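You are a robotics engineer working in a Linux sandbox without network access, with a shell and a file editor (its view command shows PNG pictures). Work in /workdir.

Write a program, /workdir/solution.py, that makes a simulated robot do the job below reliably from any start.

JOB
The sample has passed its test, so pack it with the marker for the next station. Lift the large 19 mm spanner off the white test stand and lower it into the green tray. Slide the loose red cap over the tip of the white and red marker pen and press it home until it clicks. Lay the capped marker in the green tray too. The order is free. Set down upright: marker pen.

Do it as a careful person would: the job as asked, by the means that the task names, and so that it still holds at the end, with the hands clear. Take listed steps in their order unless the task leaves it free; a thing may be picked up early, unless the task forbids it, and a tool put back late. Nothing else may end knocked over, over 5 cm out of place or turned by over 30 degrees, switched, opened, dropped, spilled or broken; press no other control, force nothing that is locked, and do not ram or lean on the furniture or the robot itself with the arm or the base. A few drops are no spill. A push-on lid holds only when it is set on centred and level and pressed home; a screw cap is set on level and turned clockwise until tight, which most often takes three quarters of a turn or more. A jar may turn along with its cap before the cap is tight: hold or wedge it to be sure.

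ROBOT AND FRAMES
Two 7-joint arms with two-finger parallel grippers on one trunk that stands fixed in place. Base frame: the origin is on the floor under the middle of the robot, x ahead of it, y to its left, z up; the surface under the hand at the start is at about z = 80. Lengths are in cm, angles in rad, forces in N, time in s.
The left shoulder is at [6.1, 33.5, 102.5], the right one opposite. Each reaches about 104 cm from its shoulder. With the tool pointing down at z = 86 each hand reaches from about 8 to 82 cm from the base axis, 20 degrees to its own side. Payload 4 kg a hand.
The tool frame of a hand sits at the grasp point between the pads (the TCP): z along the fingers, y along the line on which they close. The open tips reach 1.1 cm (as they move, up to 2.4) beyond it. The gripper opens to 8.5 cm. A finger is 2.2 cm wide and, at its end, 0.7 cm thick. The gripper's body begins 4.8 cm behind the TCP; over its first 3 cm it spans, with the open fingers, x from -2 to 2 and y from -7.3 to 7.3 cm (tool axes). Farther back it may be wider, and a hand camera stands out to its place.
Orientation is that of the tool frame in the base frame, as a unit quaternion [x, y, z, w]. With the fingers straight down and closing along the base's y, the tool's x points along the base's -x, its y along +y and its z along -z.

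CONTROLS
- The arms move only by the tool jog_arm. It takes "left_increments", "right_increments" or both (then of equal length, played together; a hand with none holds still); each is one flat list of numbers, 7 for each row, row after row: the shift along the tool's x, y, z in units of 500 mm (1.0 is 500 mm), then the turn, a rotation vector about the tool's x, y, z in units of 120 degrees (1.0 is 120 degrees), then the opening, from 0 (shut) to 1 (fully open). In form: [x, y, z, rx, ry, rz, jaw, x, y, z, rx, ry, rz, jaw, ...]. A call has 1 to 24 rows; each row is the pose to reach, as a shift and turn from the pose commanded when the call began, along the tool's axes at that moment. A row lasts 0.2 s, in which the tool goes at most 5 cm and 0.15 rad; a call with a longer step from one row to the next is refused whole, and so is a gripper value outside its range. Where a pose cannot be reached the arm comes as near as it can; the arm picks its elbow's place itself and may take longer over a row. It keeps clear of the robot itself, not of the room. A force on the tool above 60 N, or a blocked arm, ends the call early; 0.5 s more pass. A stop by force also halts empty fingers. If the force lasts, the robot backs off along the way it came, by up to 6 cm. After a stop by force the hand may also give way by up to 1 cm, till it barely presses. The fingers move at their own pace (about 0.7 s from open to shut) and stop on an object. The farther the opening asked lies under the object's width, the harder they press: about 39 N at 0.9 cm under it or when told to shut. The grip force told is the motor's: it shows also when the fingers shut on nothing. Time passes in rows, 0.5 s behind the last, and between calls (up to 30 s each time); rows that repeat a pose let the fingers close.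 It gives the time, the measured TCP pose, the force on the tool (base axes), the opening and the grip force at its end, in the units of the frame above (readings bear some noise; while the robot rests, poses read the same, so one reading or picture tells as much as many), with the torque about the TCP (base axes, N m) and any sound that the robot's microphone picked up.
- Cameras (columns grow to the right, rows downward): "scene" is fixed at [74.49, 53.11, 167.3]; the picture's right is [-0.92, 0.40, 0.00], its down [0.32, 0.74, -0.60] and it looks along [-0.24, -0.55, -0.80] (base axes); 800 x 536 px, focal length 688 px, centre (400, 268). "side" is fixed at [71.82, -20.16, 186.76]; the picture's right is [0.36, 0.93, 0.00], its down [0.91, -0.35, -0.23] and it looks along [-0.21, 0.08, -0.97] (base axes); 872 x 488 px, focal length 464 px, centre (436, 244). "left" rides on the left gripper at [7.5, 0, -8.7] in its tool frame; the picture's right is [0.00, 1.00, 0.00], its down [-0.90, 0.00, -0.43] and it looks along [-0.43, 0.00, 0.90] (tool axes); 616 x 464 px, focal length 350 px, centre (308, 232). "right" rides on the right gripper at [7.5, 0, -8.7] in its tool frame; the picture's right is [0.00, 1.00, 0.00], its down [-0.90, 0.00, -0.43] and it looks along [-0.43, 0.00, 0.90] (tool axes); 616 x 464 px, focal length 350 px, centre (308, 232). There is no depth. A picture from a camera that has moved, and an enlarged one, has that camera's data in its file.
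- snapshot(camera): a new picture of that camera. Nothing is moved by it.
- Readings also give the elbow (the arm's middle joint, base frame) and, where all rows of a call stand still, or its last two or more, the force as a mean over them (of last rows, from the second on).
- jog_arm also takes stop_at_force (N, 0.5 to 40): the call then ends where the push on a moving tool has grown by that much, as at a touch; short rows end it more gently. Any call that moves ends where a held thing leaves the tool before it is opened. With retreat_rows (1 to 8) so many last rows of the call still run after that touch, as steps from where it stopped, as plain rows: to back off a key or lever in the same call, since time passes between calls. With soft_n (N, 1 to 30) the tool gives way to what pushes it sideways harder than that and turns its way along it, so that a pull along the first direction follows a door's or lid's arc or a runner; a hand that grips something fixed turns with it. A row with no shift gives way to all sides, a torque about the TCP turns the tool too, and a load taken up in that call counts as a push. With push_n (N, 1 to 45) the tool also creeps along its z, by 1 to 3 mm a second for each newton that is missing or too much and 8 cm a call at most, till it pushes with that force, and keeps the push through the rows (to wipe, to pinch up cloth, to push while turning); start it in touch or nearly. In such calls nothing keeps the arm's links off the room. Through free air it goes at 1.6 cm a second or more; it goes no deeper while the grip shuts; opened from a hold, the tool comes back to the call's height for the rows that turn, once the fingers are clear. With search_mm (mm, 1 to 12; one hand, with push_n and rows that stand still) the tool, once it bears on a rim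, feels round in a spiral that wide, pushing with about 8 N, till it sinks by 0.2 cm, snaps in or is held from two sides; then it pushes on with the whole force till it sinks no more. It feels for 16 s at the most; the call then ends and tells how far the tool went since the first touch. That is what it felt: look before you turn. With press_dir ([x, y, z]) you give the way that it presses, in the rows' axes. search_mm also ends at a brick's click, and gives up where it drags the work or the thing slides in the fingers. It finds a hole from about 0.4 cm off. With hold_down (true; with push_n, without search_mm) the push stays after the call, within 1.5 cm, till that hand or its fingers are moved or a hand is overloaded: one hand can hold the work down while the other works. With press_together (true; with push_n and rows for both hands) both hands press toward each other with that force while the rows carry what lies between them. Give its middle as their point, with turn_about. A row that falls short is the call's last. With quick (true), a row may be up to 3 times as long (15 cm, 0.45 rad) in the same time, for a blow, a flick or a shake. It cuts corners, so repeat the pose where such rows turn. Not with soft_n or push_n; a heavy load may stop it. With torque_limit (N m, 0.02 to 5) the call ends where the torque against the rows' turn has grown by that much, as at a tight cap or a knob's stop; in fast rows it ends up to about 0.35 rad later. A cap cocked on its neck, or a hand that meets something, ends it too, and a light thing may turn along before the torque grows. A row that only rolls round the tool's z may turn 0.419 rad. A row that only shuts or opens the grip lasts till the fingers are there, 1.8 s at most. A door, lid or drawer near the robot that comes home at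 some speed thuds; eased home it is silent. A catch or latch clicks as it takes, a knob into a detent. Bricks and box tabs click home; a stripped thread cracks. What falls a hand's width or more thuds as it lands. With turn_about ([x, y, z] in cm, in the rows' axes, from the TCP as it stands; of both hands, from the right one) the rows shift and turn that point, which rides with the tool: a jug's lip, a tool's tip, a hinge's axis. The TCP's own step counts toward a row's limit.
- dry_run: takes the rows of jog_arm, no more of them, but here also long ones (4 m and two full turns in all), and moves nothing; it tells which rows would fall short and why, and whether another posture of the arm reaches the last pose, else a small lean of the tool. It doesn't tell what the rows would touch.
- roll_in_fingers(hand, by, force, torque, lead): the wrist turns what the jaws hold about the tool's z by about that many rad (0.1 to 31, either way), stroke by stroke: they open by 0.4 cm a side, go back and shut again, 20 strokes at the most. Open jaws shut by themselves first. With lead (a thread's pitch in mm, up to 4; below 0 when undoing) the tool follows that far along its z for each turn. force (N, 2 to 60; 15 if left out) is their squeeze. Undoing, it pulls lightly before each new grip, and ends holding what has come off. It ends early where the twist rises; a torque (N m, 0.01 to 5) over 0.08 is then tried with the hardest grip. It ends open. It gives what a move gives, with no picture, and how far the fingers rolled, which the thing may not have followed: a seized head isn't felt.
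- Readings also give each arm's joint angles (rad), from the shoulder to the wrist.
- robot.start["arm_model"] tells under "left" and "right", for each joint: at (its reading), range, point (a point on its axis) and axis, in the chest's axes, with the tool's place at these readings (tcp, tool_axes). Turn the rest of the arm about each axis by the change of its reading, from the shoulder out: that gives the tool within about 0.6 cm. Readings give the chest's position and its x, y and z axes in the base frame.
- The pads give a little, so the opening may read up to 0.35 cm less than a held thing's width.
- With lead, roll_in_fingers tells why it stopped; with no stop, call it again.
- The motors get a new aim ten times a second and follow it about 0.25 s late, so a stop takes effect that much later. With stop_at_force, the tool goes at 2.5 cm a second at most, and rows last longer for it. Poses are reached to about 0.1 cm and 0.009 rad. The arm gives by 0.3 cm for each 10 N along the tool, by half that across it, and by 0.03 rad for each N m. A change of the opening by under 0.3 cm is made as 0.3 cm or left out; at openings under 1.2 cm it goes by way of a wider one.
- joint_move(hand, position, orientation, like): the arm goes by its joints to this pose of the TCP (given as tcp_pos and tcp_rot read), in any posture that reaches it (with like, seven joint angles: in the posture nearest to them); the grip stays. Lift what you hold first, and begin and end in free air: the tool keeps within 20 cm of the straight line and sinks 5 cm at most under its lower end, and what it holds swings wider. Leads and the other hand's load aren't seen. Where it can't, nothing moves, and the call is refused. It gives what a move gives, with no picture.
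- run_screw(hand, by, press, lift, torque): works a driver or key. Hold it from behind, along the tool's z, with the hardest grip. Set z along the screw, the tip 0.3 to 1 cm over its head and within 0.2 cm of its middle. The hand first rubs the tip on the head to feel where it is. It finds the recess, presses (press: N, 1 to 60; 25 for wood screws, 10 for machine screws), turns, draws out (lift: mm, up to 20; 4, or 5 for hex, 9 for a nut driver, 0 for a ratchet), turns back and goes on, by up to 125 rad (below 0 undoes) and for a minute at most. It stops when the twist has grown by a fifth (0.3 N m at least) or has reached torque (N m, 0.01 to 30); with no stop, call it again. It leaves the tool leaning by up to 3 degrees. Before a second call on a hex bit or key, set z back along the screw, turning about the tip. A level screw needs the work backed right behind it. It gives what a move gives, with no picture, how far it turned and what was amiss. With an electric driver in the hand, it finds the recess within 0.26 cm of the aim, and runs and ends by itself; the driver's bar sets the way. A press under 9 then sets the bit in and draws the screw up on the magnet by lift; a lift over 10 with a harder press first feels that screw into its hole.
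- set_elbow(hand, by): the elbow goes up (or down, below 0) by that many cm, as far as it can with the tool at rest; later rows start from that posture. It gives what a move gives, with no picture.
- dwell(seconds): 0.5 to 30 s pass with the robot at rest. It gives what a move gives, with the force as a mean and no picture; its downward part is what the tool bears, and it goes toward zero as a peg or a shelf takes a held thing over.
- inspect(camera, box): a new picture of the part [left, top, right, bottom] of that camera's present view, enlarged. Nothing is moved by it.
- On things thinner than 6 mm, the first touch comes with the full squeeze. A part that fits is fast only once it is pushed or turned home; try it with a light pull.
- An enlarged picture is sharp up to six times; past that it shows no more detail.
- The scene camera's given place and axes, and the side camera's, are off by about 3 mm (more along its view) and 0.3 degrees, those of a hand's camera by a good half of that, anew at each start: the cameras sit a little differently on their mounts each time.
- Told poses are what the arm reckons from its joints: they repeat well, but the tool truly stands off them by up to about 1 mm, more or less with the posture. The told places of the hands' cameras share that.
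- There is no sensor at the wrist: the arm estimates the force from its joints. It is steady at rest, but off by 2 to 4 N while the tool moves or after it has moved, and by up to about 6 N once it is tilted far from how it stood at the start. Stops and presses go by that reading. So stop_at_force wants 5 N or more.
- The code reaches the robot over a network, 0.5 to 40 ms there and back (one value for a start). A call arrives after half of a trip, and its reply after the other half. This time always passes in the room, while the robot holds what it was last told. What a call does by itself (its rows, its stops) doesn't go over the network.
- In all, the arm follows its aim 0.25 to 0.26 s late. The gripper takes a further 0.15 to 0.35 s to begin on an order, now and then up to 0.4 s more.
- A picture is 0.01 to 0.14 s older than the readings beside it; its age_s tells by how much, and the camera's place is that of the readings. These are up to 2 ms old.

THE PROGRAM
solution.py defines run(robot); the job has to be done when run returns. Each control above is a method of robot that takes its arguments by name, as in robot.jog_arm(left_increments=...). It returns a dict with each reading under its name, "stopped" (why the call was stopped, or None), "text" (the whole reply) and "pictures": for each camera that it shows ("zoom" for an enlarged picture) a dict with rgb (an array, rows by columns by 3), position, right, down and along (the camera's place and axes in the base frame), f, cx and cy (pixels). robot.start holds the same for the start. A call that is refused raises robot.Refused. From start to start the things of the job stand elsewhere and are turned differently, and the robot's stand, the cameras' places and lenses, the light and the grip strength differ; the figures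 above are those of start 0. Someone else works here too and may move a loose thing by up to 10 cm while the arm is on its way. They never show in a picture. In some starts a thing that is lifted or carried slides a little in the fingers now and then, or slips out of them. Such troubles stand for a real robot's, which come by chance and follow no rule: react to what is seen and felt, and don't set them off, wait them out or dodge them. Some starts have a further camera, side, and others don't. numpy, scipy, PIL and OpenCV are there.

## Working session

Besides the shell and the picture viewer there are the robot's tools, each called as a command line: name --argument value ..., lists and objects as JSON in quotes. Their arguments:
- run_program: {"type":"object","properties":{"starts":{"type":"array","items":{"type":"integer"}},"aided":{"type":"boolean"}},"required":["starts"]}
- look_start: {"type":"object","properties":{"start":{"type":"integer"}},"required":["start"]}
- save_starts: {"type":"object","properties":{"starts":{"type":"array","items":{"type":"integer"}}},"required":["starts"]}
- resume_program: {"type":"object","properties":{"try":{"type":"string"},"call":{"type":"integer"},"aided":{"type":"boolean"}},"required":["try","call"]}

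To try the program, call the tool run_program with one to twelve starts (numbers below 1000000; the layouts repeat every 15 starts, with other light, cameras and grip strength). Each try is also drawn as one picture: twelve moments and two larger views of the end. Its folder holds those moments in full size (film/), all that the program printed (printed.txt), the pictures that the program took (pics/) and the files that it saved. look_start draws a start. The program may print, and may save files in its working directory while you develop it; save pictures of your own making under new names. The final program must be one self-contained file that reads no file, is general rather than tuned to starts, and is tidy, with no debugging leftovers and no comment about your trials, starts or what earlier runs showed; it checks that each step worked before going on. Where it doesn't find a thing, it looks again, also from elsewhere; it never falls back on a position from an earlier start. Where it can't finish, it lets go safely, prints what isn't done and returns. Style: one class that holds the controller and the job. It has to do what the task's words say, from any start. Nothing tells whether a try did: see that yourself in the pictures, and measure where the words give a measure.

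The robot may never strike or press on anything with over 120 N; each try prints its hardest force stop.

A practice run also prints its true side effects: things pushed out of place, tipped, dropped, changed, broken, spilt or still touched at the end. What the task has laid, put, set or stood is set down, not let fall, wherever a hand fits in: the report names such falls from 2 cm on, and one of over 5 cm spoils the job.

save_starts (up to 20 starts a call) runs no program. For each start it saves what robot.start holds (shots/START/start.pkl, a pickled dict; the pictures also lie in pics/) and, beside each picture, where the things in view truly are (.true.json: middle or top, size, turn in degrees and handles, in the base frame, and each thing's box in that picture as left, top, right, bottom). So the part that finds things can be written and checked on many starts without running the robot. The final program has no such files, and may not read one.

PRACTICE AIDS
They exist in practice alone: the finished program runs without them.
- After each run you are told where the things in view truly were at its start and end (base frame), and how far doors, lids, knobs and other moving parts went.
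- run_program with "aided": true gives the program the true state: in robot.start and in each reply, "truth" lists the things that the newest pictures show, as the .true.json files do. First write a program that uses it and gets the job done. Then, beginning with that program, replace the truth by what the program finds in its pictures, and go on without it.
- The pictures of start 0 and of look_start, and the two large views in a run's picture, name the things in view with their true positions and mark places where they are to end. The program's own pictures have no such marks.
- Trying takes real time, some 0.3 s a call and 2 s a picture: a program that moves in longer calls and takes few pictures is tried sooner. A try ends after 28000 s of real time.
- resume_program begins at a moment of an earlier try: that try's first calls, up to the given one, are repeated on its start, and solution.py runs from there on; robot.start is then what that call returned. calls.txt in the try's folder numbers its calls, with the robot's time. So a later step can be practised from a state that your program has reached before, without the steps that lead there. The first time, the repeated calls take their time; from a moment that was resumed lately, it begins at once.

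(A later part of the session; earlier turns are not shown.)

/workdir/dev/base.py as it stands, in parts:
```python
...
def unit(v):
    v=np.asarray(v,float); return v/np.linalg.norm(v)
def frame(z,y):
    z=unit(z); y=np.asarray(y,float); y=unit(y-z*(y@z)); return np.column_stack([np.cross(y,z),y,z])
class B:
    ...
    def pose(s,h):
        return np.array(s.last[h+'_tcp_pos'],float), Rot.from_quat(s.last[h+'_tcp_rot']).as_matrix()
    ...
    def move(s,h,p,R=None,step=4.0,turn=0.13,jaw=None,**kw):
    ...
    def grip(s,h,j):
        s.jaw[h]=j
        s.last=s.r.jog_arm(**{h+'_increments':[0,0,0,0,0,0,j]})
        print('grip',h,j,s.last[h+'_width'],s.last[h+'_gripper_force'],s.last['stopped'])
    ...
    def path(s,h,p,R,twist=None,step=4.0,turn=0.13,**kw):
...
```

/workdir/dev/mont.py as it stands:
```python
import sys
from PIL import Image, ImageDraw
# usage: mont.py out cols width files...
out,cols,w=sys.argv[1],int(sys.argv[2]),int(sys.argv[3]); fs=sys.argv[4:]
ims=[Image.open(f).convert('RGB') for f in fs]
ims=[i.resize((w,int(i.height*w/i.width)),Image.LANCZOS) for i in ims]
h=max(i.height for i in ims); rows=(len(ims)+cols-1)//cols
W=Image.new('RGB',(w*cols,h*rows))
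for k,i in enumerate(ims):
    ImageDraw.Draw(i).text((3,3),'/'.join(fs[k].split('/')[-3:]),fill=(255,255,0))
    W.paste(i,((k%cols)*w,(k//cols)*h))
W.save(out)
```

run_program --starts '[0,1]' --aided true

```text
start 0: the program ran to its end; ended at 16 s after 17 calls; force stops 0; side effects: spanner is still touched; picture: runs/007_start0/film.png
truly, at the start (base frame, cm): spanner middle [78.2, -27.9, 85.6], turned -82.0 degrees; pass tray top [56.3, 21.8, 80.4], turned 8.0 degrees; marker pen middle [61.9, -6.9, 80.9], turned -90.0 degrees; bottle cap middle [65.2, -33.0, 88.8], turned -123.0 degrees; bottle cap middle [64.7, -38.0, 88.8], turned -98.0 degrees; marker cap middle [55.9, -17.0, 82.2], turned -90.0 degrees; nickel electrolyte bottle middle [65.2, -33.0, 84.7], turned -123.0 degrees; chrome electrolyte bottle middle [64.7, -38.0, 84.7], turned -98.0 degrees; pass tray middle [56.3, 21.8, 83.0], turned 8.0 degrees; water beaker middle [64.0, -43.4, 83.1], turned -138.0 degrees; test cell middle [81.3, -30.4, 97.1], slid to -0.2 (shut -0.2, open 0.4); balance knob middle [72.4, -8.3, 86.5], turned to 0.0 degrees (shut -120.0, open 120.0); stop key middle [73.7, 5.0, 87.9], slid to -0.0 (shut 0.0, open 0.2); waste beaker middle [63.5, -49.6, 83.1], turned -140.0 degrees; rubber pad middle [77.5, -28.8, 84.5], turned -90.0 degrees; list key middle [73.5, 1.3, 87.9], slid to -0.0 (shut 0.0, open 0.2)
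truly, at the end (base frame, cm): spanner middle [60.2, -25.1, 92.7], turned -81.0 degrees; pass tray top [56.3, 21.8, 80.4], turned 8.0 degrees; marker pen middle [61.9, -6.9, 80.9], turned -90.0 degrees; marker cap middle [55.9, -17.0, 82.2], turned -90.0 degrees; bottle cap middle [65.2, -33.0, 88.8], turned -123.0 degrees; nickel electrolyte bottle middle [65.2, -33.0, 84.7], turned -123.0 degrees; bottle cap middle [64.7, -38.0, 88.8], turned -98.0 degrees; balance knob middle [72.4, -8.3, 86.5], turned to 0.0 degrees (shut -120.0, open 120.0); chrome electrolyte bottle middle [64.7, -38.0, 84.7], turned -98.0 degrees; right tilt foot middle [72.7, -9.3, 81.9], turned to -0.0 degrees (shut 0.0, open 95.0); reset button middle [72.4, -5.7, 86.0], slid to -0.0 (shut 0.0, open 0.2); rubber pad middle [77.5, -28.8, 84.5], turned -90.0 degrees; crocodile clip middle [79.9, -14.6, 84.2], turned -158.0 degrees; end point knob middle [72.5, -1.9, 86.3], turned to 0.0 degrees (shut -60.0, open 60.0); test cell middle [81.3, -30.4, 97.1], slid to -0.2 (shut -0.2, open 0.4); clip lever middle [80.9, -15.3, 84.2], turned to -0.0 degrees (shut 0.0, open 26.0)
truly, parts that move: test cell slides from -2 (shut) to 4 (open) mm: -2 at the start, -2 to -2 on the way, -2 at the end; balance knob turns from -120 (shut) to 120 (open) degrees: 0 at the start, 0 to 0 on the way, 0 at the end; stop key slides from 0 (shut) to 2 (open) mm: -0 at the start, -0 to -0 on the way, -0 at the end; list key slides from 0 (shut) to 2 (open) mm: -0 at the start, -0 to -0 on the way, -0 at the end; reset button slides from 0 (shut) to 2 (open) mm: -0 at the start, -0 to -0 on the way, -0 at the end; right tilt foot turns from 0 (shut) to 95 (open) degrees: -0 at the start, -0 to -0 on the way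, -0 at the end; test head slides from 0 (shut) to 100 (open) mm: 90 at the start, 90 to 90 on the way, 90 at the end; end point knob turns from -60 (shut) to 60 (open) degrees: 0 at the start, 0 to 0 on the way, 0 at the end
phi 6.000000000000001
[[-0.09  0.98  0.15]
 [ 0.94  0.14 -0.32]
 [-0.34  0.11 -0.93]]
path right [ 59.41 -21.59 103.09] -> [59.44, -21.61, 103.05] F [0.2, 1.8, -0.3] q [0.105, 0.628, -0.585, 1.192, 0.688, 1.497, 1.0] None
move right [ 76.21 -21.01  94.57] -> [76.27, -21.05, 94.73] F [1.1, 1.4, 1.6] w 3.04 None
move right [ 77.41 -23.59  87.09] -> [77.35, -23.54, 87.04] F [0.4, 0.5, 0.7] w 3.04 None
grip right 0 1.59 38.7 None
   TRUE {'name': 'spanner', 'centre': [78.1, -28.0, 85.6], 'size': [25.8, 4.1, 1.1], 'yaw': -82.0, 'tilt': 1, 'foot_top_z': [85.0, 86.2]}
[0.7, 0.9, 1.1] [-0.01, 0.15, 0.02]
move right [ 77.41 -23.59  89.09] -> [77.41, -23.58, 89.06] F [-1.6, 1.9, -1.4] w 1.59 None
   TRUE {'name': 'spanner', 'centre': [78.1, -28.0, 87.7], 'size': [25.8, 4.1, 1.1], 'yaw': -82.0, 'tilt': 2, 'foot_top_z': [87.1, 88.3]}
[-1.6, 1.9, -1.4] [-0.25, -0.16, -0.1]
move right [ 74.41 -23.59  93.09] -> [74.37, -23.67, 93.17] F [0.1, 0.5, -3.9] w 1.59 None
move right [ 59.41 -20.59  94.09] -> [59.39, -20.62, 94.04] F [0.7, 0.8, -1.6] w 1.59 None
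   TRUE {'name': 'spanner', 'centre': [60.2, -25.1, 92.7], 'size': [25.8, 4.1, 1.1], 'yaw': -81.0, 'tilt': 2, 'foot_top_z': [92.0, 93.3]}

start 1: the program ran to its end; ended at 20 s after 18 calls; force stops 0; side effects: spanner is still touched; picture: runs/007_start1/film.png
truly, at the start (base frame, cm): spanner middle [83.2, -17.9, 85.6], turned -82.0 degrees; pass tray top [69.2, 46.3, 80.4], turned -10.0 degrees; marker pen middle [66.9, 3.1, 80.9], turned -90.0 degrees; anvil middle [62.8, -70.0, 112.9], slid to -0.0 (shut -3.0, open 3.5); handwheel middle [62.4, -70.0, 100.9], turned to -0.0 degrees (shut -1350.0, open 1560.0); marker cap middle [60.9, -7.0, 82.2], turned -90.0 degrees; stop key middle [78.7, 15.0, 87.9], slid to -0.0 (shut 0.0, open 0.2); list key middle [78.5, 11.3, 87.9], slid to -0.0 (shut 0.0, open 0.2); save key middle [78.4, 15.0, 85.7], slid to -0.0 (shut 0.0, open 0.2); end point knob middle [77.5, 8.1, 86.3], turned to 0.0 degrees (shut -60.0, open 60.0); start key middle [78.3, 13.1, 85.7], slid to -0.0 (shut 0.0, open 0.2); mode key middle [78.3, 11.3, 85.7], slid to -0.0 (shut 0.0, open 0.2)
truly, at the end (base frame, cm): spanner middle [65.2, -14.8, 92.6], turned -82.0 degrees; pass tray top [69.2, 46.3, 80.4], turned -10.0 degrees; marker pen middle [66.9, 3.1, 80.9], turned -90.0 degrees; marker cap middle [60.9, -7.0, 82.2], turned -90.0 degrees; bottle cap middle [70.2, -23.0, 88.8], turned -123.0 degrees; nickel electrolyte bottle middle [70.2, -23.0, 84.7], turned -123.0 degrees; bottle cap middle [69.7, -28.0, 88.8], turned -98.0 degrees; balance knob middle [77.4, 1.7, 86.5], turned to 0.0 degrees (shut -120.0, open 120.0); chrome electrolyte bottle middle [69.7, -28.0, 84.7], turned -98.0 degrees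; right tilt foot middle [77.7, 0.7, 81.9], turned to -0.0 degrees (shut 0.0, open 95.0); reset button middle [77.4, 4.3, 86.0], slid to -0.0 (shut 0.0, open 0.2); rubber pad middle [82.5, -18.8, 84.5], turned -90.0 degrees; end point knob middle [77.5, 8.1, 86.3], turned to 0.0 degrees (shut -60.0, open 60.0); crocodile clip middle [84.9, -4.6, 84.2], turned -158.0 degrees; clip lever middle [85.9, -5.3, 84.2], turned to -0.0 degrees (shut 0.0, open 26.0); test cell middle [86.3, -20.4, 97.1], slid to -0.2 (shut -0.2, open 0.4)
truly, parts that move: anvil slides from -30 (shut) to 35 (open) mm: -0 at the start, -0 to -0 on the way, -0 at the end; handwheel turns from -1350 (shut) to 1560 (open) degrees: -0 at the start, -0 to -0 on the way, -0 at the end; stop key slides from 0 (shut) to 2 (open) mm: -0 at the start, -0 to -0 on the way, -0 at the end; list key slides from 0 (shut) to 2 (open) mm: -0 at the start, -0 to -0 on the way, -0 at the end; save key slides from 0 (shut) to 2 (open) mm: -0 at the start, -0 to -0 on the way, -0 at the end; end point knob turns from -60 (shut) to 60 (open) degrees: 0 at the start, 0 to 0 on the way, 0 at the end; start key slides from 0 (shut) to 2 (open) mm: -0 at the start, -0 to -0 on the way, -0 at the end; mode key slides from 0 (shut) to 2 (open) mm: -0 at the start, -0 to -0 on the way, -0 at the end
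phi 22.0
[[-0.01  0.91  0.42]
 [ 0.96  0.13 -0.26]
 [-0.29  0.39 -0.87]]
path right [ 63.97 -11.69 102.98] -> [64.06, -11.7, 103.14] F [-0.2, 0.7, 1.9] q [0.267, 0.661, -0.602, 1.204, 0.888, 1.318, 0.688] None
move right [ 78.64 -11.6   93.95] -> [78.6, -11.48, 93.95] F [0.0, 0.6, 1.3] w 2.99 None
move right [ 81.97 -13.69  86.98] -> [82.05, -13.79, 86.98] F [0.0, 0.4, 1.2] w 2.99 None
grip right 0 1.68 40.6 None
   TRUE {'name': 'spanner', 'centre': [83.2, -17.9, 85.6], 'size': [25.8, 4.1, 1.1], 'yaw': -82.0, 'tilt': 0, 'foot_top_z': [85.0, 86.1]}
[-0.5, 0.3, 1.1] [-0.2, 0.04, -0.07]
move right [ 81.97 -13.69  88.98] -> [81.91, -13.68, 88.94] F [0.7, 0.8, -2.4] w 1.68 None
   TRUE {'name': 'spanner', 'centre': [83.1, -17.8, 87.5], 'size': [25.8, 4.1, 1.1], 'yaw': -82.0, 'tilt': 0, 'foot_top_z': [86.9, 88.1]}
[0.7, 0.8, -2.4] [-0.14, 0.03, -0.2]
move right [ 78.97 -13.69  92.98] -> [78.91, -13.75, 93.07] F [-0.7, -0.7, -2.4] w 1.68 None
move right [ 63.97 -10.69  93.98] -> [63.98, -10.61, 93.97] F [0.7, -0.1, -1.1] w 1.68 None
   TRUE {'name': 'spanner', 'centre': [65.2, -14.8, 92.6], 'size': [25.8, 4.1, 1.1], 'yaw': -82.0, 'tilt': 0, 'foot_top_z': [92.0, 93.2]}
```

```bash
cd /workdir/runs/; python3 /workdir/dev/mont.py /workdir/dev/m.png 3 520 $(ls 007_start0/pics/*zoom.png | head -1) $(ls 007_start1/pics/*zoom.png | head -1)  $(ls 007_start1/pics/*_right.png | sed -n '2,4p') $(ls 007_start0/pics/*_right.png | sed -n '5p')
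```

```text
(no output)
```

View /workdir/dev/m.png

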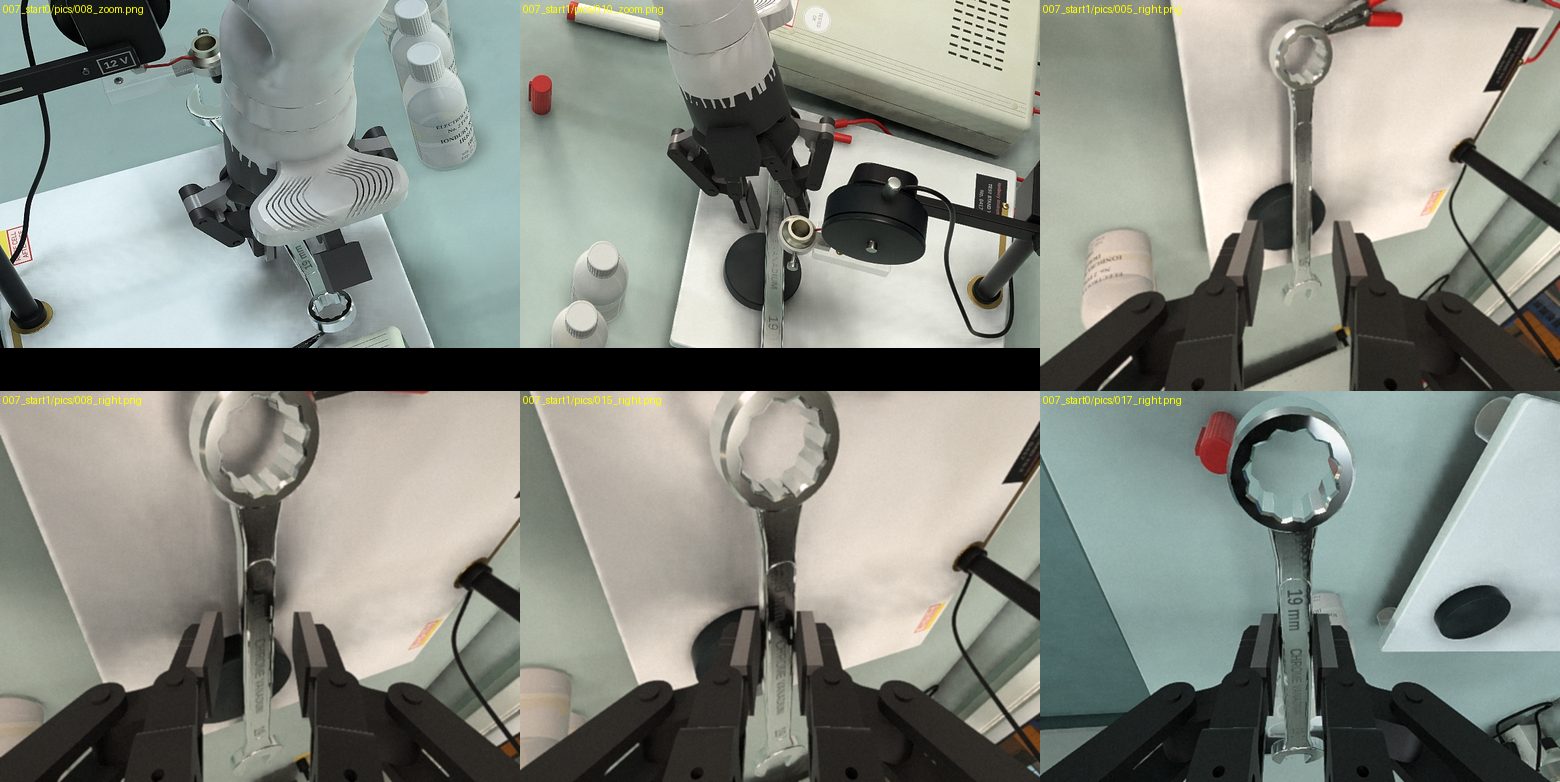

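```bash
cd /workdir; cat dev/base.py | sed 's/^        print(.\(move\|path\).*/        if s.last["stopped"]: print("STOP",h,np.round(p,1),s.last["stopped"][:150])/; s/^        print(.grip.*/        pass/' > dev/base2.py; cat dev/base2.py > solution.py; cat >> solution.py <<'E'
A=np.array
def run(robot):
    b=B(robot); known={}
    def T(name,cam='scene',tag=''):
        r=robot.snapshot(camera=cam)
        for t in r['truth']:
            if 'centre' in t: known[t['name']]=t
            elif t['name']=='pass tray': known['tray']=t
        t=known[name]
        print(tag,name,t.get('centre',t.get('top')),t['yaw'],t.get('tilt'),'t',b.last['time_s'],'w',b.last['left_width'],b.last['right_width'])
        return A(t.get('centre',t.get('top')),float),np.radians(t['yaw'])
    for t in robot.start['truth']:
        if 'centre' in t: known[t['name']]=t
        elif t['name']=='pass tray': known['tray']=t
    s0=A(known['spanner']['centre']); off=s0-[78.2,-27.9,85.6]
    def lean(g,sh,z0,n):
        for ph in np.radians(np.arange(0,40,2)):
            z=np.cos(ph)*z0+np.sin(ph)*n
            if np.linalg.norm(g-33*z-sh)<71: break
        return z
    SR=A([6,-33.5,102.5]); SL=A([6,33.5,102.5]); D=A([0,0,-1.])
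    b.jaw['right']=3.0/8.5
    def sp(s,yaw):
        u=A([np.cos(yaw),np.sin(yaw),0]); n=A([-u[1],u[0],0]); g=s-3.8*u; g[2]-=.1; th=np.radians(20)
        z=lean(g,SR,np.sin(th)*u+np.cos(th)*D,n); return g-z*1.7,z,frame(z,np.cross(z,-u))
    p,z,R=sp(s0,np.radians(-82))
    b.path('right',p+[-18,2,16],R); b.move('right',p-8*z,R)
    p,z,R=sp(*T('spanner','right','pre'))
    b.move('right',p-8*z,R); b.move('right',p,R,step=1,stop_at_force=8); b.grip('right',0)
    b.move('right',p+[0,0,2],R,step=1); b.move('right',p+[-3,0,6],R,step=1.5); T('spanner','right','lifted')
    q=A([49.5,-11,0])+off; q[2]=p[2]-5.0
    b.move('right',q+[0,0,12],R,step=3); T('spanner','right','carried')
    b.move('right',q+[0,0,1],R,step=2); b.move('right',q+[0,0,-1],R,step=.4,stop_at_force=6); T('spanner','right','down')
    b.grip('right',3/8.5); b.move('right',q+[0,0,15],R); b.path('right',A([45,-35,102.]),frame(D,[0,-1,0]))
    s,yaw=T('spanner','scene','laid')
    u=A([np.cos(yaw),np.sin(yaw),0]); g=s+.5*u; g[2]=82.5; R=frame(D,np.cross(D,u)); b.jaw['left']=3.5/8.5
    b.path('left',g+[0,0,12],R); s,yaw=T('spanner','left','pre2')
    b.move('left',g,R,step=1.5,stop_at_force=8); b.grip('left',0); b.move('left',g+[0,0,10],R,step=2); T('spanner','left','lifted2')
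    t,ty=T('tray','scene','tray')
    a=min([ty+np.radians(k) for k in (32,-32,148,-148)],key=lambda a:-np.cos(a-(yaw+1)))
    u=A([np.cos(a),np.sin(a),0]); R=frame(D,np.cross(D,u)); g=t+.5*u; g[2]=82.9
    b.path('left',g+[0,0,10],R); T('tray','left','tray2'); T('spanner','left','carried2')
    b.move('left',g+[0,0,1],R,step=1.5,stop_at_force=8); b.move('left',g+[0,0,-1],R,step=.4,stop_at_force=6); b.grip('left',3.5/8.5)
    b.move('left',g+[0,0,18],R); T('spanner','left','placed')
    m=A(known['marker pen']['centre']); R=frame(D,[0,-1,0]); b.jaw['right']=.5
    b.path('right',A([m[0]-2,m[1],94]),R); m,my=T('marker pen','right','pre')
    a=my+np.pi/2; u=A([np.cos(a),np.sin(a),0]); R=frame(D,np.cross(D,u)); g=m-.9*u; g[2]=82.55
    b.path('right',g+[0,0,5],R); b.move('right',g,R,step=1.5,stop_at_force=8); b.grip('right',0)
    b.move('right',g+[-3,0,10],R,step=2); T('marker pen','right','lifted')
    RA=frame([0,1,0],[1,0,0]); b.path('right',A([48,-32,98.]),RA); T('marker pen','right','carried'); print('   tcp',b.last['right_tcp_pos'])
    c=A(known['marker cap']['centre']); b.jaw['left']=.5; RB=frame(D,[0,1,0])
    b.path('left',c+[-4,2,12],RB); c,_=T('marker cap','left','pre')
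    n=unit((c-SL)*[1,1,0]); z=lean(c,SL,D,n); RB=frame(z,np.cross(z,-n)); g=c+[0,0,1]-1.2*z
    b.path('left',g-6*z,RB); b.move('left',g,RB,step=1.5,stop_at_force=8); b.grip('left',0); b.move('left',g+[0,0,5],RB,step=2); T('marker cap','left','lifted')
    b.move('left',A([54,-3,112.]),RB); b.move('right',A([54,-4.65,96.]),RA)
    m,_=T('marker pen','right','asm'); c,_=T('marker cap','left','asm'); print('   tcp',b.last['left_tcp_pos'])
    p=b.pose('left')[0]+m+[0,0,5.9+2.2+.5]-c
    b.move('left',p,RB,step=2); m,_=T('marker pen','right','asm'); c,_=T('marker cap','left','asm')
    p=b.pose('left')[0]+(m-c)*[1,1,0]; b.move('left',p,RB)
    b.move('left',p-[0,0,4.8],RB,step=.4,stop_at_force=16); print([l for l in b.last['text'].split('\n') if 'heard' in l]); m,_=T('marker pen','right','pressed'); c,_=T('marker cap','left','pressed')
    b.move('left',b.pose('left')[0]+[0,0,.6],RB); b.grip('right',.6); b.move('right',A([50,-20,96.]),RA)
    t,ty=T('tray','scene','tray'); 
    p=b.pose('left')[0]; d=p-c; a=min([ty+np.radians(k) for k in (32,-32,148,-148)],key=lambda a:-np.cos(a-(yaw+1))); g=t+5*A([-np.sin(a),np.cos(a),0])+d+[0,0,11]
    b.move('left',g+[0,0,8],RB); T('marker pen','scene','carried')
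    b.move('left',g+[0,0,1],RB,step=2,stop_at_force=8); b.move('left',g+[0,0,-1],RB,step=.3,stop_at_force=5); b.grip('left',.5); b.move('left',g+[0,0,10],RB); T('marker pen','scene','end')
E
```

```text
(no output)
```

run_program --starts '[0,1,2,3,4,5]' --aided true

```text
start 0: the program crashed; ended at 28 s after 20 calls; force stops 0; side effects: none; picture: runs/008_start0/film.png
truly, at the start (base frame, cm): spanner middle [78.2, -27.9, 85.6], turned -82.0 degrees; pass tray top [56.3, 21.8, 80.4], turned 8.0 degrees; marker pen middle [61.9, -6.9, 80.9], turned -90.0 degrees; bottle cap middle [65.2, -33.0, 88.8], turned -123.0 degrees; bottle cap middle [64.7, -38.0, 88.8], turned -98.0 degrees; marker cap middle [55.9, -17.0, 82.2], turned -90.0 degrees; nickel electrolyte bottle middle [65.2, -33.0, 84.7], turned -123.0 degrees; chrome electrolyte bottle middle [64.7, -38.0, 84.7], turned -98.0 degrees; pass tray middle [56.3, 21.8, 83.0], turned 8.0 degrees; water beaker middle [64.0, -43.4, 83.1], turned -138.0 degrees; test cell middle [81.3, -30.4, 97.1], slid to -0.2 (shut -0.2, open 0.4); balance knob middle [72.4, -8.3, 86.5], turned to 0.0 degrees (shut -120.0, open 120.0); stop key middle [73.7, 5.0, 87.9], slid to -0.0 (shut 0.0, open 0.2); waste beaker middle [63.5, -49.6, 83.1], turned -140.0 degrees; rubber pad middle [77.5, -28.8, 84.5], turned -90.0 degrees; list key middle [73.5, 1.3, 87.9], slid to -0.0 (shut 0.0, open 0.2)
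truly, at the end (base frame, cm): spanner middle [50.3, -15.5, 80.5], turned -82.0 degrees; pass tray top [56.3, 21.8, 80.4], turned 8.0 degrees; marker pen middle [61.9, -6.9, 80.9], turned -90.0 degrees; bottle cap middle [64.7, -38.0, 88.8], turned -98.0 degrees; bottle cap middle [65.2, -33.0, 88.8], turned -123.0 degrees; chrome electrolyte bottle middle [64.7, -38.0, 84.7], turned -98.0 degrees; nickel electrolyte bottle middle [65.2, -33.0, 84.7], turned -123.0 degrees; water beaker middle [64.0, -43.4, 83.1], turned -138.0 degrees; marker cap middle [55.9, -17.0, 82.2], turned -90.0 degrees; waste beaker middle [63.5, -49.6, 83.1], turned -140.0 degrees; pass tray middle [56.3, 21.8, 83.0], turned 8.0 degrees; list key middle [73.5, 1.3, 87.9], slid to -0.0 (shut 0.0, open 0.2); stop key middle [73.7, 5.0, 87.9], slid to -0.0 (shut 0.0, open 0.2); end point knob middle [72.5, -1.9, 86.3], turned to 0.0 degrees (shut -60.0, open 60.0); mode key middle [73.3, 1.3, 85.7], slid to -0.0 (shut 0.0, open 0.2); start key middle [73.3, 3.1, 85.7], slid to -0.0 (shut 0.0, open 0.2)
truly, parts that move: test cell slides from -2 (shut) to 4 (open) mm: -2 at the start, -2 to -2 on the way, -2 at the end; balance knob turns from -120 (shut) to 120 (open) degrees: 0 at the start, 0 to 0 on the way, 0 at the end; stop key slides from 0 (shut) to 2 (open) mm: -0 at the start, -0 to -0 on the way, -0 at the end; list key slides from 0 (shut) to 2 (open) mm: -0 at the start, -0 to -0 on the way, -0 at the end; reset button slides from 0 (shut) to 2 (open) mm: -0 at the start, -0 to -0 on the way, -0 at the end; right tilt foot turns from 0 (shut) to 95 (open) degrees: -0 at the start, -0 to -0 on the way, -0 at the end; test head slides from 0 (shut) to 100 (open) mm: 90 at the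 start, 90 to 90 on the way, 90 at the end; end point knob turns from -60 (shut) to 60 (open) degrees: 0 at the start, 0 to 0 on the way, 0 at the end
pre spanner [78.2, -27.9, 85.6] -82.0 0 t 5.3 w 8.53 3.04
lifted spanner [75.2, -28.1, 91.6] -82.0 1 t 14.0 w 8.53 1.59
carried spanner [50.3, -15.4, 92.4] -82.0 1 t 16.5 w 8.53 1.59
STOP right [ 49.5 -11.   81.1] stopped in row 3 (right hand): the force on the tool changed by as much as was asked; the commanded pose now lies on the row's line, as far along as t
down spanner [50.3, -15.5, 81.2] -82.0 1 t 19.3 w 8.53 1.59
laid spanner [50.3, -15.5, 80.5] -82.0 0 t 25.1 w 8.53 2.99
Traceback (most recent call last):
  File "solution.py", line 99, in run
    b.path('left',g+[0,0,12],R); s,yaw=T('spanner','left','pre2')
    ~~~~~~^^^^^^^^^^^^^^^^^^^^^
  File "solution.py", line 53, in path
    s.last=s.r.jog_arm(**{h+'_increments':[float(x) for x in rows]},**kw)
           ~~~~~~~~~~~^^^^^^^^^^^^^^^^^^^^^^^^^^^^^^^^^^^^^^^^^^^^^^^^^^^
Refused: row 1 steps farther than a row can; nothing moved

start 1: the program crashed; ended at 32 s after 21 calls; force stops 0; side effects: none; picture: runs/008_start1/film.png
truly, at the start (base frame, cm): spanner middle [83.2, -17.9, 85.6], turned -82.0 degrees; pass tray top [69.2, 46.3, 80.4], turned -10.0 degrees; marker pen middle [66.9, 3.1, 80.9], turned -90.0 degrees; anvil middle [62.8, -70.0, 112.9], slid to -0.0 (shut -3.0, open 3.5); handwheel middle [62.4, -70.0, 100.9], turned to -0.0 degrees (shut -1350.0, open 1560.0); marker cap middle [60.9, -7.0, 82.2], turned -90.0 degrees; stop key middle [78.7, 15.0, 87.9], slid to -0.0 (shut 0.0, open 0.2); list key middle [78.5, 11.3, 87.9], slid to -0.0 (shut 0.0, open 0.2); save key middle [78.4, 15.0, 85.7], slid to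 -0.0 (shut 0.0, open 0.2); end point knob middle [77.5, 8.1, 86.3], turned to 0.0 degrees (shut -60.0, open 60.0); start key middle [78.3, 13.1, 85.7], slid to -0.0 (shut 0.0, open 0.2); mode key middle [78.3, 11.3, 85.7], slid to -0.0 (shut 0.0, open 0.2)
truly, at the end (base frame, cm): spanner middle [55.9, -5.1, 80.5], turned -83.0 degrees; pass tray top [69.2, 46.3, 80.4], turned -10.0 degrees; marker pen middle [66.9, 3.1, 80.9], turned -90.0 degrees; bottle cap middle [69.7, -28.0, 88.8], turned -98.0 degrees; bottle cap middle [70.2, -23.0, 88.8], turned -123.0 degrees; waste beaker middle [68.5, -39.6, 83.1], turned -140.0 degrees; water beaker middle [69.0, -33.4, 83.1], turned -138.0 degrees; chrome electrolyte bottle middle [69.7, -28.0, 84.7], turned -98.0 degrees; marker cap middle [60.9, -7.0, 82.2], turned -90.0 degrees; nickel electrolyte bottle middle [70.2, -23.0, 84.7], turned -123.0 degrees; list key middle [78.5, 11.3, 87.9], slid to -0.0 (shut 0.0, open 0.2); end point knob middle [77.5, 8.1, 86.3], turned to 0.0 degrees (shut -60.0, open 60.0); stop key middle [78.7, 15.0, 87.9], slid to -0.0 (shut 0.0, open 0.2); mode key middle [78.3, 11.3, 85.7], slid to -0.0 (shut 0.0, open 0.2); start key middle [78.3, 13.1, 85.7], slid to -0.0 (shut 0.0, open 0.2); balance knob middle [77.4, 1.7, 86.5], turned to 0.0 degrees (shut -120.0, open 120.0)
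truly, parts that move: anvil slides from -30 (shut) to 35 (open) mm: -0 at the start, -0 to -0 on the way, -0 at the end; handwheel turns from -1350 (shut) to 1560 (open) degrees: -0 at the start, -0 to -0 on the way, -0 at the end; stop key slides from 0 (shut) to 2 (open) mm: -0 at the start, -0 to -0 on the way, -0 at the end; list key slides from 0 (shut) to 2 (open) mm: -0 at the start, -0 to -0 on the way, -0 at the end; save key slides from 0 (shut) to 2 (open) mm: -0 at the start, -0 to -0 on the way, -0 at the end; end point knob turns from -60 (shut) to 60 (open) degrees: 0 at the start, 0 to 0 on the way, 0 at the end; start key slides from 0 (shut) to 2 (open) mm: -0 at the start, -0 to -0 on the way, -0 at the end; mode key slides from 0 (shut) to 2 (open) mm: -0 at the start, -0 to -0 on the way, -0 at the end
pre spanner [83.2, -17.9, 85.6] -82.0 0 t 10.2 w 8.51 2.99
lifted spanner [80.2, -17.9, 91.5] -82.0 0 t 17.8 w 8.51 1.68
carried spanner [55.8, -5.2, 92.3] -82.0 0 t 20.4 w 8.51 1.68
STOP right [54.5 -1.  81. ] stopped in row 3 (right hand): the force on the tool changed by as much as was asked; the commanded pose now lies on the row's line, as far along as t
down spanner [55.7, -5.2, 81.4] -82.0 0 t 23.1 w 8.51 1.68
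laid spanner [55.9, -5.1, 80.5] -83.0 0 t 29.1 w 8.51 2.97
Traceback (most recent call last):
  File "solution.py", line 99, in run
    b.path('left',g+[0,0,12],R); s,yaw=T('spanner','left','pre2')
    ~~~~~~^^^^^^^^^^^^^^^^^^^^^
  File "solution.py", line 53, in path
    s.last=s.r.jog_arm(**{h+'_increments':[float(x) for x in rows]},**kw)
           ~~~~~~~~~~~^^^^^^^^^^^^^^^^^^^^^^^^^^^^^^^^^^^^^^^^^^^^^^^^^^^
Refused: row 1 steps farther than a row can; nothing moved

start 2: the program crashed; ended at 27 s after 20 calls; force stops 0; side effects: none; picture: runs/008_start2/film.png
truly, at the start (base frame, cm): spanner middle [78.2, -27.9, 85.6], turned -82.0 degrees; pass tray top [55.9, 22.0, 80.4], turned -10.0 degrees; marker pen middle [61.9, -6.9, 80.9], turned -90.0 degrees; pass tray middle [55.9, 22.0, 83.0], turned -10.0 degrees; marker cap middle [55.9, -17.0, 82.2], turned -90.0 degrees; bottle cap middle [65.2, -33.0, 88.8], turned -123.0 degrees; bottle cap middle [64.7, -38.0, 88.8], turned -98.0 degrees; stop key middle [73.7, 5.0, 87.9], slid to -0.0 (shut 0.0, open 0.2); save key middle [73.4, 5.0, 85.7], slid to -0.0 (shut 0.0, open 0.2); list key middle [73.5, 1.3, 87.9], slid to -0.0 (shut 0.0, open 0.2); start key middle [73.3, 3.1, 85.7], slid to -0.0 (shut 0.0, open 0.2); nickel electrolyte bottle middle [65.2, -33.0, 84.7], turned -123.0 degrees; mode key middle [73.3, 1.3, 85.7], slid to -0.0 (shut 0.0, open 0.2); left tilt foot middle [73.4, 15.5, 81.9], turned to -0.0 degrees (shut 0.0, open 95.0); end point knob middle [72.5, -1.8, 86.3], turned to 0.0 degrees (shut -60.0, open 60.0); chrome electrolyte bottle middle [64.7, -38.0, 84.7], turned -98.0 degrees
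truly, at the end (base frame, cm): spanner middle [50.1, -15.2, 80.5], turned -81.0 degrees; pass tray top [55.9, 22.0, 80.4], turned -10.0 degrees; marker pen middle [61.9, -6.9, 80.9], turned -90.0 degrees; bottle cap middle [64.7, -38.0, 88.8], turned -98.0 degrees; bottle cap middle [65.2, -33.0, 88.8], turned -123.0 degrees; chrome electrolyte bottle middle [64.7, -38.0, 84.7], turned -98.0 degrees; nickel electrolyte bottle middle [65.2, -33.0, 84.7], turned -123.0 degrees; water beaker middle [64.0, -43.3, 83.1], turned -138.0 degrees; marker cap middle [55.9, -17.0, 82.2], turned -90.0 degrees; pass tray middle [55.9, 22.0, 83.0], turned -10.0 degrees; waste beaker middle [63.5, -49.6, 83.1], turned -140.0 degrees; stop key middle [73.7, 5.0, 87.9], slid to -0.0 (shut 0.0, open 0.2); list key middle [73.5, 1.3, 87.9], slid to -0.0 (shut 0.0, open 0.2); end point knob middle [72.5, -1.8, 86.3], turned to 0.0 degrees (shut -60.0, open 60.0); save key middle [73.4, 5.0, 85.7], slid to -0.0 (shut 0.0, open 0.2); start key middle [73.3, 3.1, 85.7], slid to -0.0 (shut 0.0, open 0.2)
truly, parts that move: stop key slides from 0 (shut) to 2 (open) mm: -0 at the start, -0 to -0 on the way, -0 at the end; save key slides from 0 (shut) to 2 (open) mm: -0 at the start, -0 to -0 on the way, -0 at the end; list key slides from 0 (shut) to 2 (open) mm: -0 at the start, -0 to -0 on the way, -0 at the end; start key slides from 0 (shut) to 2 (open) mm: -0 at the start, -0 to -0 on the way, -0 at the end; mode key slides from 0 (shut) to 2 (open) mm: -0 at the start, -0 to -0 on the way, -0 at the end; left tilt foot turns from 0 (shut) to 95 (open) degrees: -0 at the start, -0 to -0 on the way, -0 at the end; end point knob turns from -60 (shut) to 60 (open) degrees: 0 at the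 start, 0 to 0 on the way, 0 at the end; test cell slides from -2 (shut) to 4 (open) mm: -2 at the start, -2 to -2 on the way, -2 at the end
pre spanner [78.2, -27.9, 85.6] -82.0 0 t 4.6 w 8.51 2.97
lifted spanner [75.1, -27.9, 91.6] -82.0 0 t 12.4 w 8.51 1.6
carried spanner [50.3, -15.3, 92.5] -82.0 1 t 15.0 w 8.51 1.6
STOP right [ 49.5 -11.   81.1] stopped in row 3 (right hand): the force on the tool changed by as much as was asked; the commanded pose now lies on the row's line, as far along as t
down spanner [50.2, -15.3, 81.2] -82.0 1 t 17.8 w 8.51 1.6
laid spanner [50.1, -15.2, 80.5] -81.0 0 t 23.5 w 8.51 3.05
Traceback (most recent call last):
  File "solution.py", line 99, in run
    b.path('left',g+[0,0,12],R); s,yaw=T('spanner','left','pre2')
    ~~~~~~^^^^^^^^^^^^^^^^^^^^^
  File "solution.py", line 53, in path
    s.last=s.r.jog_arm(**{h+'_increments':[float(x) for x in rows]},**kw)
           ~~~~~~~~~~~^^^^^^^^^^^^^^^^^^^^^^^^^^^^^^^^^^^^^^^^^^^^^^^^^^^
Refused: row 1 steps farther than a row can; nothing moved

start 3: the program crashed; ended at 32 s after 21 calls; force stops 0; side effects: none; picture: runs/008_start3/film.png
truly, at the start (base frame, cm): spanner middle [78.2, -17.9, 85.6], turned -82.0 degrees; pass tray top [55.9, 38.4, 80.4], turned -71.0 degrees; marker pen middle [61.9, 3.1, 80.9], turned -90.0 degrees; handwheel middle [57.4, -70.0, 100.9], turned to -0.0 degrees (shut -1350.0, open 1560.0); anvil middle [57.8, -70.0, 112.9], slid to -0.0 (shut -3.0, open 3.5); load lever middle [61.6, -83.9, 94.2], turned to -0.0 degrees (shut 0.0, open 60.0); pass tray middle [55.9, 38.4, 83.0], turned -71.0 degrees; stop key middle [73.7, 15.0, 87.9], slid to -0.0 (shut 0.0, open 0.2); list key middle [73.5, 11.3, 87.9], slid to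 -0.0 (shut 0.0, open 0.2); save key middle [73.4, 15.0, 85.7], slid to -0.0 (shut 0.0, open 0.2); marker cap middle [55.9, -7.0, 82.2], turned -90.0 degrees; start key middle [73.3, 13.1, 85.7], slid to -0.0 (shut 0.0, open 0.2); end point knob middle [72.5, 8.2, 86.3], turned to 0.0 degrees (shut -60.0, open 60.0); mode key middle [73.3, 11.3, 85.7], slid to -0.0 (shut 0.0, open 0.2); waste beaker middle [63.5, -39.6, 83.1], turned -140.0 degrees; reset button middle [72.4, 4.3, 86.0], slid to -0.0 (shut 0.0, open 0.2)
truly, at the end (base frame, cm): spanner middle [50.6, -5.0, 80.5], turned -77.0 degrees; pass tray top [55.9, 38.4, 80.4], turned -71.0 degrees; marker pen middle [61.9, 3.1, 80.9], turned -90.0 degrees; bottle cap middle [64.7, -28.0, 88.8], turned -98.0 degrees; bottle cap middle [65.2, -23.0, 88.8], turned -123.0 degrees; waste beaker middle [63.5, -39.6, 83.1], turned -140.0 degrees; water beaker middle [64.0, -33.3, 83.1], turned -138.0 degrees; chrome electrolyte bottle middle [64.7, -28.0, 84.7], turned -98.0 degrees; marker cap middle [55.9, -7.0, 82.2], turned -90.0 degrees; nickel electrolyte bottle middle [65.2, -23.0, 84.7], turned -123.0 degrees; end point knob middle [72.5, 8.2, 86.3], turned to 0.0 degrees (shut -60.0, open 60.0); list key middle [73.5, 11.3, 87.9], slid to -0.0 (shut 0.0, open 0.2); stop key middle [73.7, 15.0, 87.9], slid to -0.0 (shut 0.0, open 0.2); reset button middle [72.4, 4.3, 86.0], slid to -0.0 (shut 0.0, open 0.2); mode key middle [73.3, 11.3, 85.7], slid to -0.0 (shut 0.0, open 0.2); balance knob middle [72.4, 1.7, 86.5], turned to 0.0 degrees (shut -120.0, open 120.0)
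truly, parts that move: handwheel turns from -1350 (shut) to 1560 (open) degrees: -0 at the start, -0 to -0 on the way, -0 at the end; anvil slides from -30 (shut) to 35 (open) mm: -0 at the start, -0 to -0 on the way, -0 at the end; load lever turns from 0 (shut) to 60 (open) degrees: -0 at the start, -0 to -0 on the way, -0 at the end; stop key slides from 0 (shut) to 2 (open) mm: -0 at the start, -0 to -0 on the way, -0 at the end; list key slides from 0 (shut) to 2 (open) mm: -0 at the start, -0 to -0 on the way, -0 at the end; save key slides from 0 (shut) to 2 (open) mm: -0 at the start, -0 to -0 on the way, -0 at the end; start key slides from 0 (shut) to 2 (open) mm: -0 at the start, -0 to -0 on the way, -0 at the end; end point knob turns from -60 (shut) to 60 (open) degrees: 0 at the start, 0 to 0 on the way, 0 at the end
pre spanner [78.2, -17.9, 85.6] -82.0 0 t 10.2 w 8.52 2.96
lifted spanner [75.3, -18.0, 91.5] -82.0 0 t 18.3 w 8.52 1.64
carried spanner [50.5, -5.4, 92.5] -82.0 0 t 20.9 w 8.52 1.64
down spanner [50.6, -5.3, 86.6] -81.0 15 t 23.2 w 8.52 1.56
laid spanner [50.6, -5.0, 80.5] -77.0 0 t 28.9 w 8.52 3.0
Traceback (most recent call last):
  File "solution.py", line 99, in run
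    b.path('left',g+[0,0,12],R); s,yaw=T('spanner','left','pre2')
    ~~~~~~^^^^^^^^^^^^^^^^^^^^^
  File "solution.py", line 53, in path
    s.last=s.r.jog_arm(**{h+'_increments':[float(x) for x in rows]},**kw)
           ~~~~~~~~~~~^^^^^^^^^^^^^^^^^^^^^^^^^^^^^^^^^^^^^^^^^^^^^^^^^^^
Refused: row 1 steps farther than a row can; nothing moved

start 4: the program crashed; ended at 29 s after 25 calls; force stops 0; side effects: spanner was dropped, not set down; picture: runs/008_start4/film.png
truly, at the start (base frame, cm): spanner middle [78.2, -22.9, 85.6], turned -82.0 degrees; pass tray top [53.2, 24.9, 80.4], turned 90.0 degrees; marker pen middle [61.9, -1.9, 80.9], turned -90.0 degrees; bottle cap middle [64.7, -33.0, 88.8], turned -98.0 degrees; bottle cap middle [65.2, -28.0, 88.8], turned -123.0 degrees; chrome electrolyte bottle middle [64.7, -33.0, 84.7], turned -98.0 degrees; nickel electrolyte bottle middle [65.2, -28.0, 84.7], turned -123.0 degrees; water beaker middle [64.0, -38.4, 83.1], turned -138.0 degrees; marker cap middle [55.9, -12.0, 82.2], turned -90.0 degrees; waste beaker middle [63.5, -44.6, 83.1], turned -140.0 degrees; pass tray middle [53.2, 24.9, 83.0], turned 90.0 degrees; test cell middle [81.3, -25.4, 97.1], slid to -0.2 (shut -0.2, open 0.4); rubber pad middle [77.5, -23.8, 84.5], turned -90.0 degrees; stop key middle [73.7, 10.0, 87.9], slid to -0.0 (shut 0.0, open 0.2); test head middle [87.0, -23.7, 101.9], slid to 9.0 (shut 0.0, open 10.0); list key middle [73.5, 6.3, 87.9], slid to -0.0 (shut 0.0, open 0.2)
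truly, at the end (base frame, cm): spanner middle [50.4, -9.9, 80.5], turned -78.0 degrees; pass tray top [53.2, 24.9, 80.4], turned 90.0 degrees; marker pen middle [61.9, -1.9, 80.9], turned -90.0 degrees; bottle cap middle [64.7, -33.0, 88.8], turned -98.0 degrees; bottle cap middle [65.2, -28.0, 88.8], turned -123.0 degrees; chrome electrolyte bottle middle [64.7, -33.0, 84.7], turned -98.0 degrees; water beaker middle [64.0, -38.4, 83.1], turned -138.0 degrees; nickel electrolyte bottle middle [65.2, -28.0, 84.7], turned -123.0 degrees; waste beaker middle [63.5, -44.6, 83.1], turned -140.0 degrees; marker cap middle [55.9, -12.0, 82.2], turned -90.0 degrees; pass tray middle [53.2, 24.9, 83.0], turned 90.0 degrees; list key middle [73.5, 6.3, 87.9], slid to -0.0 (shut 0.0, open 0.2); end point knob middle [72.5, 3.1, 86.3], turned to 0.0 degrees (shut -60.0, open 60.0); stop key middle [73.7, 10.0, 87.9], slid to -0.0 (shut 0.0, open 0.2); mode key middle [73.3, 6.3, 85.7], slid to -0.0 (shut 0.0, open 0.2); start key middle [73.3, 8.1, 85.7], slid to -0.0 (shut 0.0, open 0.2)
truly, parts that move: test cell slides from -2 (shut) to 4 (open) mm: -2 at the start, -2 to -2 on the way, -2 at the end; stop key slides from 0 (shut) to 2 (open) mm: -0 at the start, -0 to -0 on the way, -0 at the end; test head slides from 0 (shut) to 100 (open) mm: 90 at the start, 90 to 90 on the way, 90 at the end; list key slides from 0 (shut) to 2 (open) mm: -0 at the start, -0 to -0 on the way, -0 at the end; balance knob turns from -120 (shut) to 120 (open) degrees: 0 at the start, 0 to 0 on the way, 0 at the end; reset button slides from 0 (shut) to 2 (open) mm: -0 at the start, -0 to -0 on the way, -0 at the end; right tilt foot turns from 0 (shut) to 95 (open) degrees: -0 at the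 start, -0 to -0 on the way, -0 at the end; end point knob turns from -60 (shut) to 60 (open) degrees: 0 at the start, 0 to 0 on the way, 0 at the end
pre spanner [78.2, -22.9, 85.6] -82.0 0 t 4.5 w 8.53 2.99
lifted spanner [75.2, -23.0, 91.5] -82.0 0 t 12.7 w 8.53 1.65
carried spanner [50.5, -10.2, 92.5] -82.0 0 t 15.2 w 8.53 1.65
down spanner [50.5, -10.1, 90.8] -82.0 0 t 20.4 w 8.53 1.65
laid spanner [50.4, -9.9, 80.5] -78.0 0 t 25.7 w 8.53 3.04
Traceback (most recent call last):
  File "solution.py", line 99, in run
    b.path('left',g+[0,0,12],R); s,yaw=T('spanner','left','pre2')
    ~~~~~~^^^^^^^^^^^^^^^^^^^^^
  File "solution.py", line 53, in path
    s.last=s.r.jog_arm(**{h+'_increments':[float(x) for x in rows]},**kw)
           ~~~~~~~~~~~^^^^^^^^^^^^^^^^^^^^^^^^^^^^^^^^^^^^^^^^^^^^^^^^^^^
Refused: row 1 steps farther than a row can; nothing moved

start 5: the program crashed; ended at 33 s after 21 calls; force stops 0; side effects: spanner was dropped, not set down; picture: runs/008_start5/film.png
truly, at the start (base frame, cm): spanner middle [78.2, -22.9, 85.6], turned -82.0 degrees; pass tray top [60.7, 17.7, 80.4], turned 91.0 degrees; marker pen middle [61.9, -1.9, 80.9], turned -90.0 degrees; pass tray middle [60.7, 17.7, 83.0], turned 91.0 degrees; handwheel middle [57.4, -75.0, 100.9], turned to -0.0 degrees (shut -1350.0, open 1560.0); stop key middle [73.7, 10.0, 87.9], slid to -0.0 (shut 0.0, open 0.2); list key middle [73.5, 6.3, 87.9], slid to -0.0 (shut 0.0, open 0.2); save key middle [73.4, 10.0, 85.7], slid to -0.0 (shut 0.0, open 0.2); end point knob middle [72.5, 3.2, 86.3], turned to 0.0 degrees (shut -60.0, open 60.0); start key middle [73.3, 8.1, 85.7], slid to -0.0 (shut 0.0, open 0.2); marker cap middle [55.9, -12.0, 82.2], turned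 -90.0 degrees; mode key middle [73.3, 6.3, 85.7], slid to -0.0 (shut 0.0, open 0.2); reset button middle [72.4, -0.7, 86.0], slid to -0.0 (shut 0.0, open 0.2); balance knob middle [72.4, -3.3, 86.5], turned to 0.0 degrees (shut -120.0, open 120.0); left tilt foot middle [73.4, 20.5, 81.9], turned to -0.0 degrees (shut 0.0, open 95.0); right tilt foot middle [72.7, -4.3, 81.9], turned to -0.0 degrees (shut 0.0, open 95.0)
truly, at the end (base frame, cm): spanner middle [68.8, -17.9, 80.5], turned -90.0 degrees; pass tray top [60.7, 17.7, 80.4], turned 91.0 degrees; marker pen middle [61.9, -1.9, 80.9], turned -90.0 degrees; bottle cap middle [64.7, -33.0, 88.8], turned -98.0 degrees; bottle cap middle [64.5, -27.7, 88.8], turned -120.0 degrees; marker cap middle [55.9, -12.0, 82.2], turned -90.0 degrees; pass tray middle [60.7, 17.7, 83.0], turned 91.0 degrees; end point knob middle [72.5, 3.2, 86.3], turned to 0.0 degrees (shut -60.0, open 60.0); list key middle [73.5, 6.3, 87.9], slid to -0.0 (shut 0.0, open 0.2); chrome electrolyte bottle middle [64.7, -33.0, 84.7], turned -98.0 degrees; reset button middle [72.4, -0.7, 86.0], slid to -0.0 (shut 0.0, open 0.2); water beaker middle [64.0, -38.3, 83.1], turned -138.0 degrees; stop key middle [73.7, 10.0, 87.9], slid to -0.0 (shut 0.0, open 0.2); balance knob middle [72.4, -3.3, 86.5], turned to 0.0 degrees (shut -120.0, open 120.0); nickel electrolyte bottle middle [64.5, -27.7, 84.7], turned -120.0 degrees; mode key middle [73.3, 6.3, 85.7], slid to -0.0 (shut 0.0, open 0.2)
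truly, parts that move: handwheel turns from -1350 (shut) to 1560 (open) degrees: -0 at the start, -0 to -0 on the way, -0 at the end; stop key slides from 0 (shut) to 2 (open) mm: -0 at the start, -0 to -0 on the way, -0 at the end; list key slides from 0 (shut) to 2 (open) mm: -0 at the start, -0 to -0 on the way, -0 at the end; save key slides from 0 (shut) to 2 (open) mm: -0 at the start, -0 to -0 on the way, -0 at the end; end point knob turns from -60 (shut) to 60 (open) degrees: 0 at the start, 0 to 0 on the way, 0 at the end; start key slides from 0 (shut) to 2 (open) mm: -0 at the start, -0 to -0 on the way, -0 at the end; mode key slides from 0 (shut) to 2 (open) mm: -0 at the start, -0 to -0 on the way, -0 at the end; reset button slides from 0 (shut) to 2 (open) mm: -0 at the start, -0 to -0 on the way, -0 at the end
pre spanner [78.2, -22.9, 85.6] -82.0 0 t 10.2 w 8.53 2.95
lifted spanner [75.2, -22.9, 91.4] -81.0 4 t 18.3 w 8.53 1.6
STOP right [49.5 -6.  94.1] stopped in row 6 (right hand): the held thing left the tool; the commanded pose is now the measured one
carried spanner [68.8, -17.9, 80.5] -90.0 0 t 19.9 w 8.53 0.0
down spanner [68.8, -17.9, 80.5] -90.0 0 t 24.1 w 8.53 0.0
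laid spanner [68.8, -17.9, 80.5] -90.0 0 t 30.1 w 8.53 3.0
Traceback (most recent call last):
  File "solution.py", line 99, in run
    b.path('left',g+[0,0,12],R); s,yaw=T('spanner','left','pre2')
    ~~~~~~^^^^^^^^^^^^^^^^^^^^^
  File "solution.py", line 53, in path
    s.last=s.r.jog_arm(**{h+'_increments':[float(x) for x in rows]},**kw)
           ~~~~~~~~~~~^^^^^^^^^^^^^^^^^^^^^^^^^^^^^^^^^^^^^^^^^^^^^^^^^^^
Refused: row 1 steps farther than a row can; nothing moved
```

```bash
cd /workdir/runs/; ls 008_start5/pics/*_right.png 008_start4/film | tr '\n' ' '; python3 /workdir/dev/mont.py /workdir/dev/m.png 3 500 $(ls 008_start5/pics/*_right.png | sed -n '3,4p') $(ls 008_start5/pics/*_scene.png | tail -1) $(ls 008_start4/film/* | sed -n '8p') $(ls 008_start3/film/* | sed -n '9p') $(ls 008_start3/pics/*_right.png | tail -1)
```

```text
008_start5/pics/000_right.png 008_start5/pics/005_right.png 008_start5/pics/012_right.png 008_start5/pics/015_right.png 008_start5/pics/018_right.png  008_start4/film: 00_0s.png 01_5s.png 02_5s.png 03_10s.png 04_10s.png 05_16s.png 06_16s.png 07_22s.png 08_22s.png 09_26s.png 10_26s.png 11_29s.png 
```

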